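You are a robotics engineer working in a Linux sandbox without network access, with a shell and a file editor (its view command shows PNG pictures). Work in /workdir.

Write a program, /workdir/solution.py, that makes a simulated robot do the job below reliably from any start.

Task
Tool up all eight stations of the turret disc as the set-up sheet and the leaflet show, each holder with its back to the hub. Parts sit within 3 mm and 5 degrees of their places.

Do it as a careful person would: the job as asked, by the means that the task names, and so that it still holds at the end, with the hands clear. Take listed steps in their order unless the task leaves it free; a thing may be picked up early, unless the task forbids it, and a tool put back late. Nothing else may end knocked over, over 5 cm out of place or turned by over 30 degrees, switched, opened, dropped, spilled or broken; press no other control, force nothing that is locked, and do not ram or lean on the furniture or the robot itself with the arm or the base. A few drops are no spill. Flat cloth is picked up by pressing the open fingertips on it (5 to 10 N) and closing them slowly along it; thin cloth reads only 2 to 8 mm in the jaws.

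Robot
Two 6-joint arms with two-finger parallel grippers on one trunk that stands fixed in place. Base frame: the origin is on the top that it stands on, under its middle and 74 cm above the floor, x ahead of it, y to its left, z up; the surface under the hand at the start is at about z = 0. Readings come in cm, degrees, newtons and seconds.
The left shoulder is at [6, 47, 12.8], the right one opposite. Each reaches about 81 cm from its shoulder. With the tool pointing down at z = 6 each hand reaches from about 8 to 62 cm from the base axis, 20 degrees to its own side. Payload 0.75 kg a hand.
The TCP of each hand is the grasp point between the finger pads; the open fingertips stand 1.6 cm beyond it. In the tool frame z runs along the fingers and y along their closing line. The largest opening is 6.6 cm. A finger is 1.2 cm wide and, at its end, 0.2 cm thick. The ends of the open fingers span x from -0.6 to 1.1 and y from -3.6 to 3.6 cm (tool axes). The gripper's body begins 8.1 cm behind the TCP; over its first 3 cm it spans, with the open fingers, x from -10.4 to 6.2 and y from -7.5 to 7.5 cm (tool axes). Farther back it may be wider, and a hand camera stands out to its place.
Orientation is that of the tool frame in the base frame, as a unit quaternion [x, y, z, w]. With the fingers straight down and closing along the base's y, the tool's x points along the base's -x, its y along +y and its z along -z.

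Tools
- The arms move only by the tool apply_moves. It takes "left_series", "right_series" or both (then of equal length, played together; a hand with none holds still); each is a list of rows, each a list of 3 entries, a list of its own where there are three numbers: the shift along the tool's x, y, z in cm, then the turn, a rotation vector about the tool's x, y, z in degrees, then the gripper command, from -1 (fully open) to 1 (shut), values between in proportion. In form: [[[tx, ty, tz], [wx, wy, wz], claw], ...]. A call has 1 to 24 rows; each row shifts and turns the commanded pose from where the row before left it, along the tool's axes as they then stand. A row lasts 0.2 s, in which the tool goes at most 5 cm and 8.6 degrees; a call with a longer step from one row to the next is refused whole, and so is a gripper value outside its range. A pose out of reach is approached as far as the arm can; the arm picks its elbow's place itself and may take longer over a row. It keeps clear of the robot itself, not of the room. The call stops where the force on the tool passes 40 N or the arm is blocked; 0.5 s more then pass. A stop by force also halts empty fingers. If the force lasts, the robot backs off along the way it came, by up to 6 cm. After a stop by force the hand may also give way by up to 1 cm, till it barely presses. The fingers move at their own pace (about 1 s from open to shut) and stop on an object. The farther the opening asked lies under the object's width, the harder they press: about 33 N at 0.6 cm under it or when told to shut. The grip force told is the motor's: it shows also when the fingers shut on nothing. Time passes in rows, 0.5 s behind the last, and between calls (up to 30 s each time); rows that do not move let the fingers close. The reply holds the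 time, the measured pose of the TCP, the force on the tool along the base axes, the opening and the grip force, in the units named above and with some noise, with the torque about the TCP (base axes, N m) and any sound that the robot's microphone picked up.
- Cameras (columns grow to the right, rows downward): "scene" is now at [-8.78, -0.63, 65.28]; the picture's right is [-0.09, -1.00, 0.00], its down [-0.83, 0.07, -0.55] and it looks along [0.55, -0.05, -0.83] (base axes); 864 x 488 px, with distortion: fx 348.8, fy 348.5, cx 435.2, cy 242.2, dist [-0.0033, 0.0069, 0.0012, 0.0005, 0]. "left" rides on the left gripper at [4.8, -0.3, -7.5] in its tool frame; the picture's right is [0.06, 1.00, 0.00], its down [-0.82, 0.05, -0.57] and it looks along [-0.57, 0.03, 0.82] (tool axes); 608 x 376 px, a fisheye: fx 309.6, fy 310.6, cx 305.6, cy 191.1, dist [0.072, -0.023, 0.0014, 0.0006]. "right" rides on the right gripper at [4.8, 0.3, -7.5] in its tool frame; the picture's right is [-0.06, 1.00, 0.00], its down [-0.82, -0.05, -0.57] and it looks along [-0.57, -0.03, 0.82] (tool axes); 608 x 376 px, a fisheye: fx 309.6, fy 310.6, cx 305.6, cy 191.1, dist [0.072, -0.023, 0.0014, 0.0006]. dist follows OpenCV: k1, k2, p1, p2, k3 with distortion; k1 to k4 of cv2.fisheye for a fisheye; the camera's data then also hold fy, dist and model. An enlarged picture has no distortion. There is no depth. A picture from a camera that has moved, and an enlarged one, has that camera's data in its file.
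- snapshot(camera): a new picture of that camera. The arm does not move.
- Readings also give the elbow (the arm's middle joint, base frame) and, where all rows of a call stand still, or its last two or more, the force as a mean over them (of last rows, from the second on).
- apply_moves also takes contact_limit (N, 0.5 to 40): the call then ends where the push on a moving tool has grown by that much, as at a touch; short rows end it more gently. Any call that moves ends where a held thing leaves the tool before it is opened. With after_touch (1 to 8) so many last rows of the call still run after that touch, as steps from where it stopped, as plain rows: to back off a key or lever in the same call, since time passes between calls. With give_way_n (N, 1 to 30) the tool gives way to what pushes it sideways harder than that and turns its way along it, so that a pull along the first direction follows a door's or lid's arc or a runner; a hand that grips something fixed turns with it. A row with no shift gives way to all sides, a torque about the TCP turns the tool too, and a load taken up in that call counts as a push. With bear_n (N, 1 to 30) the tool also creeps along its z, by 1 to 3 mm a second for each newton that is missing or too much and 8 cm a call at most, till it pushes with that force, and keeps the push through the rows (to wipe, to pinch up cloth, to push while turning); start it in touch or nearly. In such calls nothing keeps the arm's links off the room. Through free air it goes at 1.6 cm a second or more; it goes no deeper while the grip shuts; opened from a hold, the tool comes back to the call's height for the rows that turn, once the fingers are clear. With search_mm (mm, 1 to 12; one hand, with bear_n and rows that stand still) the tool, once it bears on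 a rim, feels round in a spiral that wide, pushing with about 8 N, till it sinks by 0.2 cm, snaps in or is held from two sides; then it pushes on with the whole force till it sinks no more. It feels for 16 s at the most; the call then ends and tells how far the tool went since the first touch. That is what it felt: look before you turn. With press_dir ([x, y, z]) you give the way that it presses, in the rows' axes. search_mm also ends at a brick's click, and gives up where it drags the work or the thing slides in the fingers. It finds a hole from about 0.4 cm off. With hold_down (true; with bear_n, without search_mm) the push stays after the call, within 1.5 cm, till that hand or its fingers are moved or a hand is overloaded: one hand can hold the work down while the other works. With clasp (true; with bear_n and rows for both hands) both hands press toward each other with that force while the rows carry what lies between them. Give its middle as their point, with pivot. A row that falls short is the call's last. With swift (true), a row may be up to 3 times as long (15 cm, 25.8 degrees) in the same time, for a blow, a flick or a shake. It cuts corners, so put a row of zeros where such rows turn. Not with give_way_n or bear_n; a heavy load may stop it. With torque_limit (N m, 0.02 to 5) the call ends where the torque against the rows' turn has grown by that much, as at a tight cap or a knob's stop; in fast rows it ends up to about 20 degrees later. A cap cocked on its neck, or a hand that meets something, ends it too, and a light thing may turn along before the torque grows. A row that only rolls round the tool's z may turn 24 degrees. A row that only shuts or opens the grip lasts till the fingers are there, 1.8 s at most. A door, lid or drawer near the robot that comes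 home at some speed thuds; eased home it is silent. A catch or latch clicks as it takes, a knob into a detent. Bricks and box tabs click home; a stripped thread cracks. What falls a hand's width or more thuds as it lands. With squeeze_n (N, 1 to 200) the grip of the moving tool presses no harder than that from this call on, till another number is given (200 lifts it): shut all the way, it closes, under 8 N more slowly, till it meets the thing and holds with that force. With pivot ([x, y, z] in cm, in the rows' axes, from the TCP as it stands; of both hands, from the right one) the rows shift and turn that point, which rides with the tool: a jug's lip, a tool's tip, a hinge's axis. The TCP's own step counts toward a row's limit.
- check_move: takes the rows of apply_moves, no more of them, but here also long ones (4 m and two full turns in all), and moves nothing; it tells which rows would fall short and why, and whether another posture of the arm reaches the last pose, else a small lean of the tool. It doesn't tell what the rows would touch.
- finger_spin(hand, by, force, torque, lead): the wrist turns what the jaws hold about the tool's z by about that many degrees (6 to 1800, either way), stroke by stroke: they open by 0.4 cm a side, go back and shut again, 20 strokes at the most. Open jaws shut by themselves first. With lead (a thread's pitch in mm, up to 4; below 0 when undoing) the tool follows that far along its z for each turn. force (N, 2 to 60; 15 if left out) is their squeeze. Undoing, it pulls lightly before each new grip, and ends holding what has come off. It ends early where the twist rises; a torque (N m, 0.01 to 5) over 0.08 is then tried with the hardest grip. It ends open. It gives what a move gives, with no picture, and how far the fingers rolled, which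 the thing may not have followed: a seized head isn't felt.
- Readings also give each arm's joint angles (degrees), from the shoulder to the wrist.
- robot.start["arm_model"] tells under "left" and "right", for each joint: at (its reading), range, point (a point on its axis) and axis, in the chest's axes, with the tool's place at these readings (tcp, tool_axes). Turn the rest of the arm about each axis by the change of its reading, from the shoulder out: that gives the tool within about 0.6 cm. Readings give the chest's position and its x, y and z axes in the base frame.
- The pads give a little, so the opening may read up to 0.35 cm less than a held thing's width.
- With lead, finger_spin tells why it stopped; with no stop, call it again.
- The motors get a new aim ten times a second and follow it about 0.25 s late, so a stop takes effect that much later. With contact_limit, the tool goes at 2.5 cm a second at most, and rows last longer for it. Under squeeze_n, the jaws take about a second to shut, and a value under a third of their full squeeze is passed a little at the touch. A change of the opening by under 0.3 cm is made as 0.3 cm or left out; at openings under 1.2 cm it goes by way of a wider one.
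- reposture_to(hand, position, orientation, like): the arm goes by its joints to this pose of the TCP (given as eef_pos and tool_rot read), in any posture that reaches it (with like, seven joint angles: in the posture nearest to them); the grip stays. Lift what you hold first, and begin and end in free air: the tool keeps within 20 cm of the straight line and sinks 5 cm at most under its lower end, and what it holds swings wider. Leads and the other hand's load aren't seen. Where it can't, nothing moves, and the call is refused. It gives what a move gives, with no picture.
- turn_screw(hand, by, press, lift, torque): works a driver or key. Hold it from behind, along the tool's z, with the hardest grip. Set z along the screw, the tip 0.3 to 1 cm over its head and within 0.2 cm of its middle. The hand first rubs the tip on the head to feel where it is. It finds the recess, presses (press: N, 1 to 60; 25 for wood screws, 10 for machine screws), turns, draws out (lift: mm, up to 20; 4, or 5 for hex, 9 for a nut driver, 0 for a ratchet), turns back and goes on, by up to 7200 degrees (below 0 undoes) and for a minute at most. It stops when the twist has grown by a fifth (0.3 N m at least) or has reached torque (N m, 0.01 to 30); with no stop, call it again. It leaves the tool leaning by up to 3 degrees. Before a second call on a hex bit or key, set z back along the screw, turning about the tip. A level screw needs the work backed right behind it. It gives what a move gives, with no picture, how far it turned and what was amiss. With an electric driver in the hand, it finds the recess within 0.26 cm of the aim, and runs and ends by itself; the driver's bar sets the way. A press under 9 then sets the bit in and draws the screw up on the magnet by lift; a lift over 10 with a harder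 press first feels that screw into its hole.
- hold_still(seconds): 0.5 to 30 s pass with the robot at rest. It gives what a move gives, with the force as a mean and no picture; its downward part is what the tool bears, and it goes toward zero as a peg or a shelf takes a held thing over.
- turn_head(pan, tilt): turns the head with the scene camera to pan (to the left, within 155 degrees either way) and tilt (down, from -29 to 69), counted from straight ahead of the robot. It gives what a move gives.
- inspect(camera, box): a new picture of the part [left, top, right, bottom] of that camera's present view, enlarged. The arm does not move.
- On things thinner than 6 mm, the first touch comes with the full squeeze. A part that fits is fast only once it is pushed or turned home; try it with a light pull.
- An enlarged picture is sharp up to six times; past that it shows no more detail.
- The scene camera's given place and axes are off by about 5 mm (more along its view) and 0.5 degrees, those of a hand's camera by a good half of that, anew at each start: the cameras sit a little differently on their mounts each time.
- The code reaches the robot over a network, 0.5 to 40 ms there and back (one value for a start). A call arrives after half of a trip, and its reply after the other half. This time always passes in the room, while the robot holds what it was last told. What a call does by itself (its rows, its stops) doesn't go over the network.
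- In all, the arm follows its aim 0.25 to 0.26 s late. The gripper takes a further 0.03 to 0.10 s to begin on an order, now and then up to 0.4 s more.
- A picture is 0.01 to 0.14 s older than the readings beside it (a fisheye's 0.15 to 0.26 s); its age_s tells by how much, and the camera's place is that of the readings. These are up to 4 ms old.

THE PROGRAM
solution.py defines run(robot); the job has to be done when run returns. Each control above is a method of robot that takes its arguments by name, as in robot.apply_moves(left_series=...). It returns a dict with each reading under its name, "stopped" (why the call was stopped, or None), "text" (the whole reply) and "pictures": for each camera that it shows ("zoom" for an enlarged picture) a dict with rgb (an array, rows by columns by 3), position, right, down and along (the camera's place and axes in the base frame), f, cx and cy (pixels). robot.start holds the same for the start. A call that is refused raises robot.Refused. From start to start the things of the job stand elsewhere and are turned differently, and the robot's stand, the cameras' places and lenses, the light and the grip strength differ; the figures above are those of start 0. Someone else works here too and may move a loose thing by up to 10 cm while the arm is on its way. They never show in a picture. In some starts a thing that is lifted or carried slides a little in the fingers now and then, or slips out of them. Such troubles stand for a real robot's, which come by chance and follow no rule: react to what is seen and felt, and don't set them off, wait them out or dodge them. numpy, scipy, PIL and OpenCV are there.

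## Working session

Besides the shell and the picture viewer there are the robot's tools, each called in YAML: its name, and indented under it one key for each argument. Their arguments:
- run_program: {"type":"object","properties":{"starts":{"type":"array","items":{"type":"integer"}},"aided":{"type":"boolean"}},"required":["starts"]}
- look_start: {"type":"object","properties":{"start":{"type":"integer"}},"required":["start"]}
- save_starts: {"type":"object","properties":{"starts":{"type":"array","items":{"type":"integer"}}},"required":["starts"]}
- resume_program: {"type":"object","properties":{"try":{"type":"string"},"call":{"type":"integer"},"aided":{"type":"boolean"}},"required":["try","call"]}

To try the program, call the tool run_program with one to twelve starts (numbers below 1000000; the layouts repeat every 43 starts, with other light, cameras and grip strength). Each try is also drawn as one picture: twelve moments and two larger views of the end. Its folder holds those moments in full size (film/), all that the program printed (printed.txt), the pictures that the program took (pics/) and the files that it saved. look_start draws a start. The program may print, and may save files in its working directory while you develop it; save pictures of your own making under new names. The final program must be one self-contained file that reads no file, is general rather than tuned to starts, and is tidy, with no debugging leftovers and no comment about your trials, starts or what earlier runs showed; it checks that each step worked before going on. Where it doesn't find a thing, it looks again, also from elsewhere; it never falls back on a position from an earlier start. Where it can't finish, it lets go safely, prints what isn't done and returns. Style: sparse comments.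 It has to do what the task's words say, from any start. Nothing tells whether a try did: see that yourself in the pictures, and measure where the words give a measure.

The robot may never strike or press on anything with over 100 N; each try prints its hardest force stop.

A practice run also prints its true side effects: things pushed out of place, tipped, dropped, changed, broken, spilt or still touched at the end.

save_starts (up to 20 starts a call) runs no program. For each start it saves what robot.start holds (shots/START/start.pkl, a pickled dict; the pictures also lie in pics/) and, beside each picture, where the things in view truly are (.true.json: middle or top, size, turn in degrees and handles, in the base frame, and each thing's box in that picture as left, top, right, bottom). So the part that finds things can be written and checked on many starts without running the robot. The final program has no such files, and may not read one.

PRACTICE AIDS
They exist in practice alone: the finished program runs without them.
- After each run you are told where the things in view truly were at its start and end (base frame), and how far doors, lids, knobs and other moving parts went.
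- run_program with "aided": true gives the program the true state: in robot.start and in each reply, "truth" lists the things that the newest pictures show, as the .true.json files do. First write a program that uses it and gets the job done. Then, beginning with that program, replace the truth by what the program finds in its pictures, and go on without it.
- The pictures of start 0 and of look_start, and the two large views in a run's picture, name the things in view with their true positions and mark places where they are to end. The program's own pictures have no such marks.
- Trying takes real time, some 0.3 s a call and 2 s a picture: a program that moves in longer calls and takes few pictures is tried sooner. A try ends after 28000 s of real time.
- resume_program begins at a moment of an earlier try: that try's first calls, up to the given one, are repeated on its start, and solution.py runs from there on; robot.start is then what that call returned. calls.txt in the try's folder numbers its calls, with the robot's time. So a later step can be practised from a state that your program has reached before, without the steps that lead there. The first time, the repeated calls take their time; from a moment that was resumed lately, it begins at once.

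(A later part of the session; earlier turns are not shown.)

```bash
cd /workdir; ls; wc -l src/*.py; cat src/a_geometry.py src/b_models.py
```

```text
build.py
dev
pics
runs
shots
solution.py
src
start0
tmp
   222 src/a_geometry.py
   249 src/b_models.py
   299 src/c_arm.py
   189 src/d_vision.py
   379 src/e_cell.py
   131 src/f_finder.py
   276 src/g_planner.py
   389 src/h_job.py
     5 src/z_run.py
  2139 total
"""Tools up the turret disc. Lengths are in cm and angles in radians, unless a name says degrees."""
import collections
import contextlib
import functools
import itertools

import cv2
import numpy as np
from scipy.optimize import least_squares
from scipy.spatial import ConvexHull, cKDTree
from scipy.spatial.transform import Rotation

rad, deg, norm = np.radians, np.degrees, np.linalg.norm
X, Y, Z = np.eye(3)


class Trouble(Exception):
    """A step did not go as planned."""


# ---------------------------------------------------------------- poses

def pose(R=np.eye(3), p=(0, 0, 0)):
    R, p = np.asarray(R), np.asarray(p, float)
    T = np.zeros(np.broadcast_shapes(R.shape[:-2], p.shape[:-1]) + (4, 4))
    T[..., :3, :3], T[..., :3, 3], T[..., 3, 3] = R, p, 1
    return T


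def shift(p):
    return pose(p=p)


def inv(T):
    R = T[..., :3, :3].swapaxes(-1, -2)
    return pose(R, -(R @ T[..., :3, 3:])[..., 0])


def move(T, P):
    P = np.asarray(P, float)
    if P.ndim == 1:
        return T[..., :3, :3] @ P + T[..., :3, 3]
    return P @ T[..., :3, :3].swapaxes(-1, -2) + T[..., None, :3, 3]


def turn(axis, angle):
    angle = np.asarray(angle, float)
    i, j = (axis + 1) % 3, (axis + 2) % 3
    R = np.zeros(angle.shape + (3, 3))
    R[..., axis, axis] = 1
    R[..., i, i] = R[..., j, j] = np.cos(angle)
    R[..., j, i] = np.sin(angle)
    R[..., i, j] = -R[..., j, i]
    return R


rx, ry, rz = (functools.partial(turn, axis) for axis in range(3))


def twist(d):
    d = np.asarray(d, float)
    return pose(Rotation.from_rotvec(d[..., 3:]).as_matrix(), d[..., :3])


def untwist(T):
    return np.concatenate([T[..., :3, 3], Rotation.from_matrix(T[..., :3, :3]).as_rotvec()], -1)


def turned(T, point, axis, degrees):
    return [shift(point) @ twist([0, 0, 0, *rad(angle) * axis]) @ shift(-point) @ T for angle in degrees]


def flat(x, y, yaw):
    return pose(rz(yaw), [x, y, 0])


def yaw_of(T):
    return np.arctan2(T[1, 0], T[0, 0])


def unit(v):
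    return v / (norm(v, axis=-1, keepdims=True) + 1e-12)


# ---------------------------------------------------------------- shapes

FAR = 3.0  # clearances are not told apart beyond this


def polygon(radius, sides, z):
    a = (np.arange(sides) + 0.5) * 2 * np.pi / sides
    return np.c_[radius * np.cos(a), radius * np.sin(a), np.full(sides, z)]


def rectangle(x0, x1, y0, y1, z):
    return np.array([[x0, y0, z], [x1, y0, z], [x1, y1, z], [x0, y1, z]], float)


def along(a, b, step):
    n = max(2, round(norm(b - a) / step))
    return a + np.outer((np.arange(n) + 0.5) / n, b - a)


class Shape:
    """Convex solids, for clearance and occlusion, and the edges that a camera sees of them."""

    def __init__(self, step=0.25, skin_step=0.7):
        self.step, self.skin_step = step, skin_step
        self.hulls, self.cones, self.bores, self.marks = [], [], [], []
        self.skin = np.zeros((0, 3))

    def line(self, a, b):
        P = along(a, b, self.step)
        self.marks.append(np.c_[P, np.tile(unit(b - a), (len(P), 1)), P])

    def loop(self, P):
        for a, b in zip(P, np.roll(P, 1, 0)):
            self.line(a, b)

    def ring(self, centre, radius, axis=2, sunk=0.0):
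        n = max(8, round(2 * np.pi * radius / self.step))
        a = 2 * np.pi * (np.arange(n)[:, None] + 0.5) / n
        u, v, w = np.roll(np.eye(3), -axis - 1, 0)
        P = centre + radius * (np.cos(a) * u + np.sin(a) * v)
        self.marks.append(np.c_[P - sunk * w, np.cos(a) * v - np.sin(a) * u, P])

    def loft(self, *sections, edges=True):
        planes = ConvexHull(np.vstack(sections)).equations
        self.hulls.append(planes[np.unique(planes.round(4), axis=0, return_index=True)[1]])
        ends = [(a, b) for P in (sections[0], sections[-1]) for a, b in zip(P, np.roll(P, 1, 0))]
        sides = [(a, b) for P, Q in zip(sections, sections[1:]) for a, b in zip(P, Q)]
        long = [along(a, b, self.skin_step) for a, b in ends + sides if norm(b - a) > 1.2 * self.skin_step]
        self.skin = np.vstack([self.skin, *sections, *long])
        for a, b in (ends + sides) * edges:
            self.line(a, b)

    def box(self, x0, x1, y0, y1, z0, z1, edges=True):
        self.loft(rectangle(x0, x1, y0, y1, z0), rectangle(x0, x1, y0, y1, z1), edges=edges)

    def cone(self, r0, r1, z0, z1):
        self.loft(polygon(r0, 12, z0), polygon(r1, 12, z1), edges=False)
        self.cones.append((r0, r1, z0, z1))

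    def drum(self, radius, z0, z1):
        self.cone(radius, radius, z0, z1)
        self.ring(z0 * Z, radius)
        self.ring(z1 * Z, radius)

    def bore(self, centre, radius, depth):
        self.ring(centre, radius, sunk=0.1)
        self.ring(centre, radius, sunk=depth)
        self.bores.append((centre, radius, self.marks.pop()))

    def done(self):
        most = max(map(len, self.hulls))
        planes = np.stack([h[np.arange(most) % len(h)] for h in self.hulls], 1).astype(np.float32)
        self.normals, self.offsets = planes[..., :3], planes[..., 3:]
        low, high = self.skin.min(0), self.skin.max(0)
        self.mid, self.half = (low + high) / 2, (high - low) / 2
        self.radius = norm(self.skin - self.mid, axis=1).max()
        self.marks = np.vstack(self.marks) if self.marks else np.zeros((0, 9))
        return self

    def edges(self, eye):
        """Rows of: a point, its edge's direction, and the point to test for being hidden."""
        rows = [self.marks]
        for r0, r1, z0, z1 in self.cones:
            share = (r0 + (r1 - r0) * (eye[2] - z0) / (z1 - z0)) / max(np.hypot(*eye[:2]), 1e-6)
            for side in (-1, 1) * int(abs(share) < 1):
                out = rz(np.arctan2(eye[1], eye[0]) + side * np.arccos(share))[:, 0]
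                P = along(r0 * out + z0 * Z, r1 * out + z1 * Z, self.step)
                rows.append(np.c_[P, np.tile(unit(P[1] - P[0]), (len(P), 1)), P])
        for centre, radius, floor in self.bores:
            if eye[2] > centre[2]:
                through = eye + (floor[:, :3] - eye) * (eye[2] - centre[2]) / (eye[2] - floor[:, 2:3])
                rows.append(np.c_[floor[:, :6], through][norm(through - centre, axis=1) < radius - 0.08])
        return np.vstack(rows)

    def _over_planes(self, V):
        return (self.normals.reshape(-1, 3) @ V.T.astype(np.float32)).reshape(*self.normals.shape[:2], len(V))

    def distance(self, P, far=FAR):
        near = (np.abs(P - self.mid) < self.half + far).all(-1)
        d = np.full(near.shape, far)
        if near.any():
            d[near] = np.minimum((self._over_planes(P[near]) + self.offsets).max(0).min(0), far)
        return d

    def hides(self, eye, P, grow=-0.02):
        start = self._over_planes(eye[None]) + self.offsets - grow
        rate = self._over_planes(P - eye)
        t = -start / np.where(np.abs(rate) < 1e-9, 1e-9, rate)
        enter = np.where(rate <= -1e-9, t, 0).max(0).clip(0)
        leave = np.where(rate > -1e-9, t, 1).min(0).clip(None, 1)
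        return (enter < leave).any(0)


def clearance(a, poses, b, T):
    """How far shape a, at each of the poses, stays from shape b at T."""
    A = inv(T) @ poses
    gap = np.full(len(A), FAR)
    near = norm(np.maximum(np.abs(move(A, a.mid) - b.mid) - b.half, 0), axis=1) < a.radius + FAR
    if near.any():
        A = A[near]
        gap[near] = np.minimum(b.distance(move(A, a.skin)).min(1), a.distance(move(inv(A), b.skin)).min(1))
    return gap


def apart(shape, A, B):
    """How far the shape's points move at the most between the two poses."""
    return norm(move(A, shape.skin) - move(B, shape.skin), axis=1).max()


class Thing:
    def __init__(self, shape, T):
        self.shape, self.T = shape, T


def block(*bounds):
    s = Shape(skin_step=3)
    s.box(*bounds, edges=False)
    return s.done()


# ---------------------------------------------------------------- the work place

DISC_TOP, HUB_TOP, RACK_TOP, STATION_RADIUS = 7.0, 7.86, 3.59, 9.41
TRIANGLE = np.array([[-1.58, 0, HUB_TOP + 0.02], [0.78, 1.18, HUB_TOP + 0.02], [0.78, -1.18, HUB_TOP + 0.02]])
HOLDER_HOLES = [(x, y, 0.95) for x in (-7, 0, 7) for y in (-4, 5.5)]
TOOL_HOLES = [(-3.5, 9, 0.97), (-3.5, 3, 0.97), (3.5, 9, 1.17), (3.5, 3, 1.17)]
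DRILL_HOLES = [(-3.5, -3, 0.75), (3.5, -3, 0.75), (3.5, -9, 1.15)]


def station(number):
    """A part's frame at that station, in the disc's frame, whose -x points to station 1."""
    R = rz(np.pi + (number - 1) * np.pi / 4)
    return pose(R, R[:, 0] * STATION_RADIUS + DISC_TOP * Z)


def disc_shape():
    s = Shape(0.6, 1.0)
    for apothem, z0, z1 in ((12.78, 2.95, DISC_TOP), (7.465, DISC_TOP, HUB_TOP)):
        s.loft(*(polygon(apothem / np.cos(np.pi / 8), 8, z) for z in (z0, z1)))
    s.box(-9.93, 9.93, -9.93, 9.93, 0, 1.0)
    s.box(-3, 3, -12.7, 12.7, 0, 2.95, edges=False)
    s.step = 0.4
    for k in range(8):
        s.ring(station(k)[:3, 3], 0.96)
        s.ring(station(k)[:3, 0] * 2.6 + 7.93 * Z, 0.45)
    return s.done()


def rack_shape(half_x, half_y, holes):
    s = Shape(0.6, 1.0)
    s.box(-half_x, half_x, -half_y, half_y, 0, RACK_TOP)
    s.step = 0.3
    for x, y, radius in holes:
        s.ring(np.array([x, y, RACK_TOP]), radius)
    return s.done()


def stand_shape():
    s = Shape(1.0, 2.0)
    foot, ridge = rectangle(-9.65, 9.65, -21, 21, 0), rectangle(-0.1, 0.1, -21, 21, 26.5)
    s.loft(foot, ridge, edges=False)
    s.loop(np.array([foot[0], foot[3], ridge[3], ridge[0]]))
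    return s.done()


def post_shape(*tiers):
    s = Shape(skin_step=2.5)
    for radius, z0, z1 in tiers:
        s.loft(polygon(radius, 8, z0), polygon(radius, 8, z1), edges=False)
    return s.done()


def add_fingers(s, gap, recess=0.0):
    sections = [(1.6, -0.58, 0.58, 0.22), (-1, -1.4, 1.4, 1.3), (-3.2, -2.1, 2.2, 2.2), (-5.3, -2.7, 3, 2.6),
                (-8.1, -2.3, 2.3, 2.9)]
    for side in (1, -1):
        s.loft(*(rectangle(x0, x1, side * (gap / 2 + recess * max(0, -z - 1)), side * (gap / 2 + t), z)
                 for z, x0, x1, t in sections), edges=False)
    return s


@functools.lru_cache(None)
def fingers_shape(gap):
    """The fingers as they hide things: behind the pads their inner faces draw back."""
    return add_fingers(Shape(skin_step=3), gap, 0.2).done()


@functools.lru_cache(None)
def _gripper_shape(gap):
    s = add_fingers(Shape(skin_step=0.9), gap)
    s.skin_step = 1.6
    for bounds in ((-3.6, 3.6, -7.9, 7.9, -11.6, -7.8), (2.5, 6.6, -1.6, 1.6, -9.9, -6.9),
                   (-10.9, -2, -2.9, 2.9, -15.4, -9.1), (-3.7, 3.7, -3.7, 3.7, -22, -11.3)):
        s.box(*bounds, edges=False)
    return s.done()


def gripper_shape(gap):
    return _gripper_shape(round(gap * 5) / 5)


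DISC = disc_shape()
HOLDER_RACK = rack_shape(10.5, 9.5, HOLDER_HOLES)
TOOL_RACK = rack_shape(6.5, 12, TOOL_HOLES)
STAND = stand_shape()
HEAD_POST = post_shape((6, 0, 3), (3.5, 3, 60))
ARM_BASE = post_shape((11.3, 0, 2), (7.2, 2, 16))
WALL = block(-40, 90, -10, 10, 0, 80)
LINK = block(-1, 31, -3.5, 3.5, -3.5, 3.5)


# ---------------------------------------------------------------- the parts
# A part's frame lies on its axis where it sits on its seat, with z up and x to its front.

def black_holder_shape():
    s = Shape()
    s.box(-1.78, 2.58, -1.78, 1.78, 0.02, 2.98)
    s.box(2.58, 5.22, -0.585, 0.585, 1.13, 2.32)
    s.loft(*(np.array([[4.45, 0, z], [5.05, 0.49, z], [5.83, 0, z], [5.05, -0.49, z]]) for z in (2.32, 2.66)))
    s.drum(0.8, -2.86, 0)
    for x in (-0.435, 1.374):
        s.ring(np.array([x, 0, 3.16]), 0.43)
    return s.done()


BORE_X, BORE_Z, BORE_DEPTH = 0.3, 3.6, 3.1
SET_SCREWS = np.array([[2.73, 0, 1.34], [2.73, 0, 2.63]])


def silver_holder_shape():
    s = Shape()
    s.box(-1.79, 2.59, -1.79, 1.79, 0.01, BORE_Z)
    s.drum(0.8, -2.86, 0)
    s.ring(np.array([BORE_X, 0, BORE_Z]), 1.15)
    s.bore(np.array([BORE_X, 0, BORE_Z]), 1.03, BORE_DEPTH)
    for centre in SET_SCREWS:
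        s.ring(centre, 0.35, axis=0)
    return s.done()


def stopper_shape():
    s = Shape()
    s.drum(1.5, 0.05, 1.65)
    s.ring(1.8 * Z, 1.3)
    s.drum(0.8, -2.86, 0.05)
    return s.done()


SLEEVE_TOP = 1.2


def sleeve_shape():
    s = Shape(0.2)
    s.drum(1.35, 0.02, SLEEVE_TOP)
    s.drum(0.99, -2.5, 0.02)
    s.ring(SLEEVE_TOP * Z, 0.74)
    s.ring(SLEEVE_TOP * Z, 0.626, sunk=0.13)
    return s.done()


def drill_shape(radius, depth, shank, flutes, length):
    """shank, flutes and length tell how far from the tail each of them ends."""
    s = Shape(0.12)
    s.cone(radius, radius, -depth, shank - depth)
    s.cone(0.95 * radius, 0.95 * radius, shank - depth, flutes - depth)
    s.cone(0.95 * radius, 0.02, flutes - depth, length - depth)
    for height, share in ((0.05, 0.98), (shank, 1), (flutes, 0.95)):
        s.ring((height - depth) * Z, share * radius)
    s.step = 0.3
    return s.done()


TABLE, BLUE, STEEL, RED, BRASS = range(5)
UPRIGHT, OVERTURNED, ON_SIDES = np.eye(3), rx(np.pi), [rx(np.pi / 2), rx(-np.pi / 2)]
Pinch = collections.namedtuple("Pinch", "centre axis width backs cost")
Grasps = collections.namedtuple("Grasps", "grips widths costs")


class Kind:
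    """A kind of part.

    rests: the ways in which it can lie on a level top. mouth: where it takes the next part.
    pinches: where the fingers may close on it, with the TCP short of that centre by one of the backs.
    """

    def __init__(self, name, shape, hue, weight, rests, pinches, is_round=True, is_drill=False, mouth=None):
        self.name, self.shape, self.hue, self.weight, self.pinches, self.mouth = name, shape, hue, weight, pinches, mouth
        self.is_round, self.is_drill, self.depth = is_round, is_drill, -shape.skin[:, 2].min()
        self.shank = min(shape.cones, key=lambda cone: cone[2])[0]
        self.balance = shape.mid if is_round else np.array([0.5, 0, 1.3])
        self.least_score = 0.3 if is_drill else 0.38
        self.spins = pose(rz(rad(np.arange(0, 360, 15 if is_round else 360))))
        self.lookalikes = [pose()]
        self.rests = []
        for R in rests:
            yaws = [0] if is_round and abs(R[2, 2]) > 0.99 else range(0, 360, 10)
            foot = [*(R @ shape.mid)[:2], (shape.skin @ R[2]).min()]
            self.rests += [pose(rz(rad(yaw))) @ pose(R, -np.array(foot)) for yaw in yaws]

    def is_by_shank(self, width):
        return not self.is_round and 1.3 < width < 1.9

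    def grasps(self):
        """The tool's poses in the part's frame."""
        found = []
        for centre, axis, width, backs, cost in self.pinches:
            first = -Z if abs(axis[2]) < 0.5 else X
            angles = rad(np.arange(0, 181 if self.is_round else 360, 15))
            for back, y in itertools.product(backs, (axis, -axis)):
                z = np.outer(np.cos(angles), first) + np.outer(np.sin(angles), np.cross(axis, first))
                grips = pose(np.stack([np.cross(y, z), 0 * z + y, z], -1), centre - back * z)
                for spare, room in ((0.3, 0.03), (0.9, 0.22), (1.7, 0.22)):
                    grips = grips[clearance(gripper_shape(width + spare), grips, self.shape, pose()) > room]
                found += [(grip, width, cost + 0.8 * (back - backs[0])) for grip in grips]
        return Grasps(*map(np.array, zip(*found)))


def drill(name, radius, depth, shank, flutes, length, hue, weight):
    heights = np.arange(depth + 1.9 if radius < 1 else 5.8, flutes - 0.3, 1.1)
    pinches = [Pinch((h - depth) * Z, X, 2 * radius, (0.3, 1.15), 0.15 * (h - 6)) for h in heights]
    pinches += [Pinch((h - depth) * Z, X, 2 * radius, (0.3, 1.15), 0.5) for h in (1.3, 3.5)]
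    shape = drill_shape(radius, depth, shank, flutes, length)
    return Kind(name, shape, hue, weight, [UPRIGHT, ry(np.pi / 2)], pinches, is_drill=True)


SHANK = [Pinch(-1.75 * Z, rz(rad(a))[:, 0], 1.6, (0.4, 0.9), 4) for a in (0, 20, 45, 70, 90, 110, 135, 160)]
BLACK = Kind("black holder", black_holder_shape(), STEEL, 4.3,
             [UPRIGHT, OVERTURNED, *ON_SIDES, ry(rad(42)), ry(-np.pi / 2)],
             [Pinch((0.3, 0, 1.55), Y, 3.56, (0.5, 1.3, 2.1), 0), Pinch((2, 0, 1.55), Z, 3.05, (0.5, 1.2), 0.5),
              Pinch((-1.45, 0, 1.55), Z, 3.05, (0.8, 1.4), 1.5), Pinch((0.4, 0, 1.55), Z, 3.05, (2.75,), 2),
              Pinch((3.8, 0, 1.72), Y, 1.17, (0.4, 0.9), 1.2), Pinch((3.7, 0, 1.72), Z, 1.19, (0.7, 1.1), 1.5),
              Pinch((0.4, 0, 1.2), X, 4.36, (2.5,), 2), Pinch((0.4, 0, 0.2), X, 4.36, (0.8, 1.5), 2), *SHANK],
             is_round=False)
SILVER = Kind("silver holder", silver_holder_shape(), STEEL, 4.0,
              [UPRIGHT, OVERTURNED, *ON_SIDES, ry(np.pi / 2), ry(-np.pi / 2)],
              [Pinch((0.3, 0, 1.7), Y, 3.58, (0.5, 1.3, 2.1), 0), Pinch((0.45, 0, 2), X, 4.48, (0.6, 1.2, 2), 0.6),
               Pinch((2, 0, 1.8), Z, 3.6, (0.5, 1.2), 0.5), *SHANK],
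              is_round=False, mouth=shift([BORE_X, 0, BORE_Z]))
SILVER.lookalikes.append(flat(0.8, 0, np.pi))
STOPPER = Kind("red stopper", stopper_shape(), RED, 0.5, [UPRIGHT, OVERTURNED, ry(rad(86))],
               [Pinch(1.05 * Z, X, 3.0, (0.45, 0.75, 1.1), 0), Pinch(-1.75 * Z, X, 1.6, (0.4, 0.9), 0.8)])
SLEEVE = Kind("brass sleeve", sleeve_shape(), BRASS, 0.9, [UPRIGHT, OVERTURNED, ry(rad(84))],
              [Pinch(0.75 * Z, X, 2.7, (0.6, 0.95, 1.2), 0), Pinch(-1.5 * Z, X, 1.98, (0.4, 0.9), 0.5)],
              mouth=shift(SLEEVE_TOP * Z))
GOLD_DRILL = drill("gold drill", 0.6, 4.2, 4.85, 7.35, 7.8, BRASS, 0.7)
REAMER = drill("reamer", 0.6, 4.2, 6.55, 11.42, 11.5, STEEL, 1.0)
BLACK_DRILL = drill("black drill", 1.0, 3.0, 4.0, 9.85, 10.5, STEEL, 2.4)

# The set-up sheet's stations, in the order of the leaflet's steps.
STEPS = [(BLACK, (1, 4, 6)), (SILVER, (2, 5, 8)), (STOPPER, (3, 7)), (SLEEVE, (2, 8)),
         (GOLD_DRILL, (2,)), (REAMER, (8,)), (BLACK_DRILL, (5,))]


class Part(Thing):
    """T is None while its place is unknown; arm is set while it is held, and station once it is seated."""

    def __init__(self, kind, T=None):
        super().__init__(kind.shape, T)
        self.kind, self.arm, self.station, self.stowed, self.last_seen = kind, None, None, False, np.zeros(3)

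    def lose(self):
        self.last_seen, self.T = self.centre, None

    @property
    def centre(self):
        return move(self.T, self.shape.mid)
```

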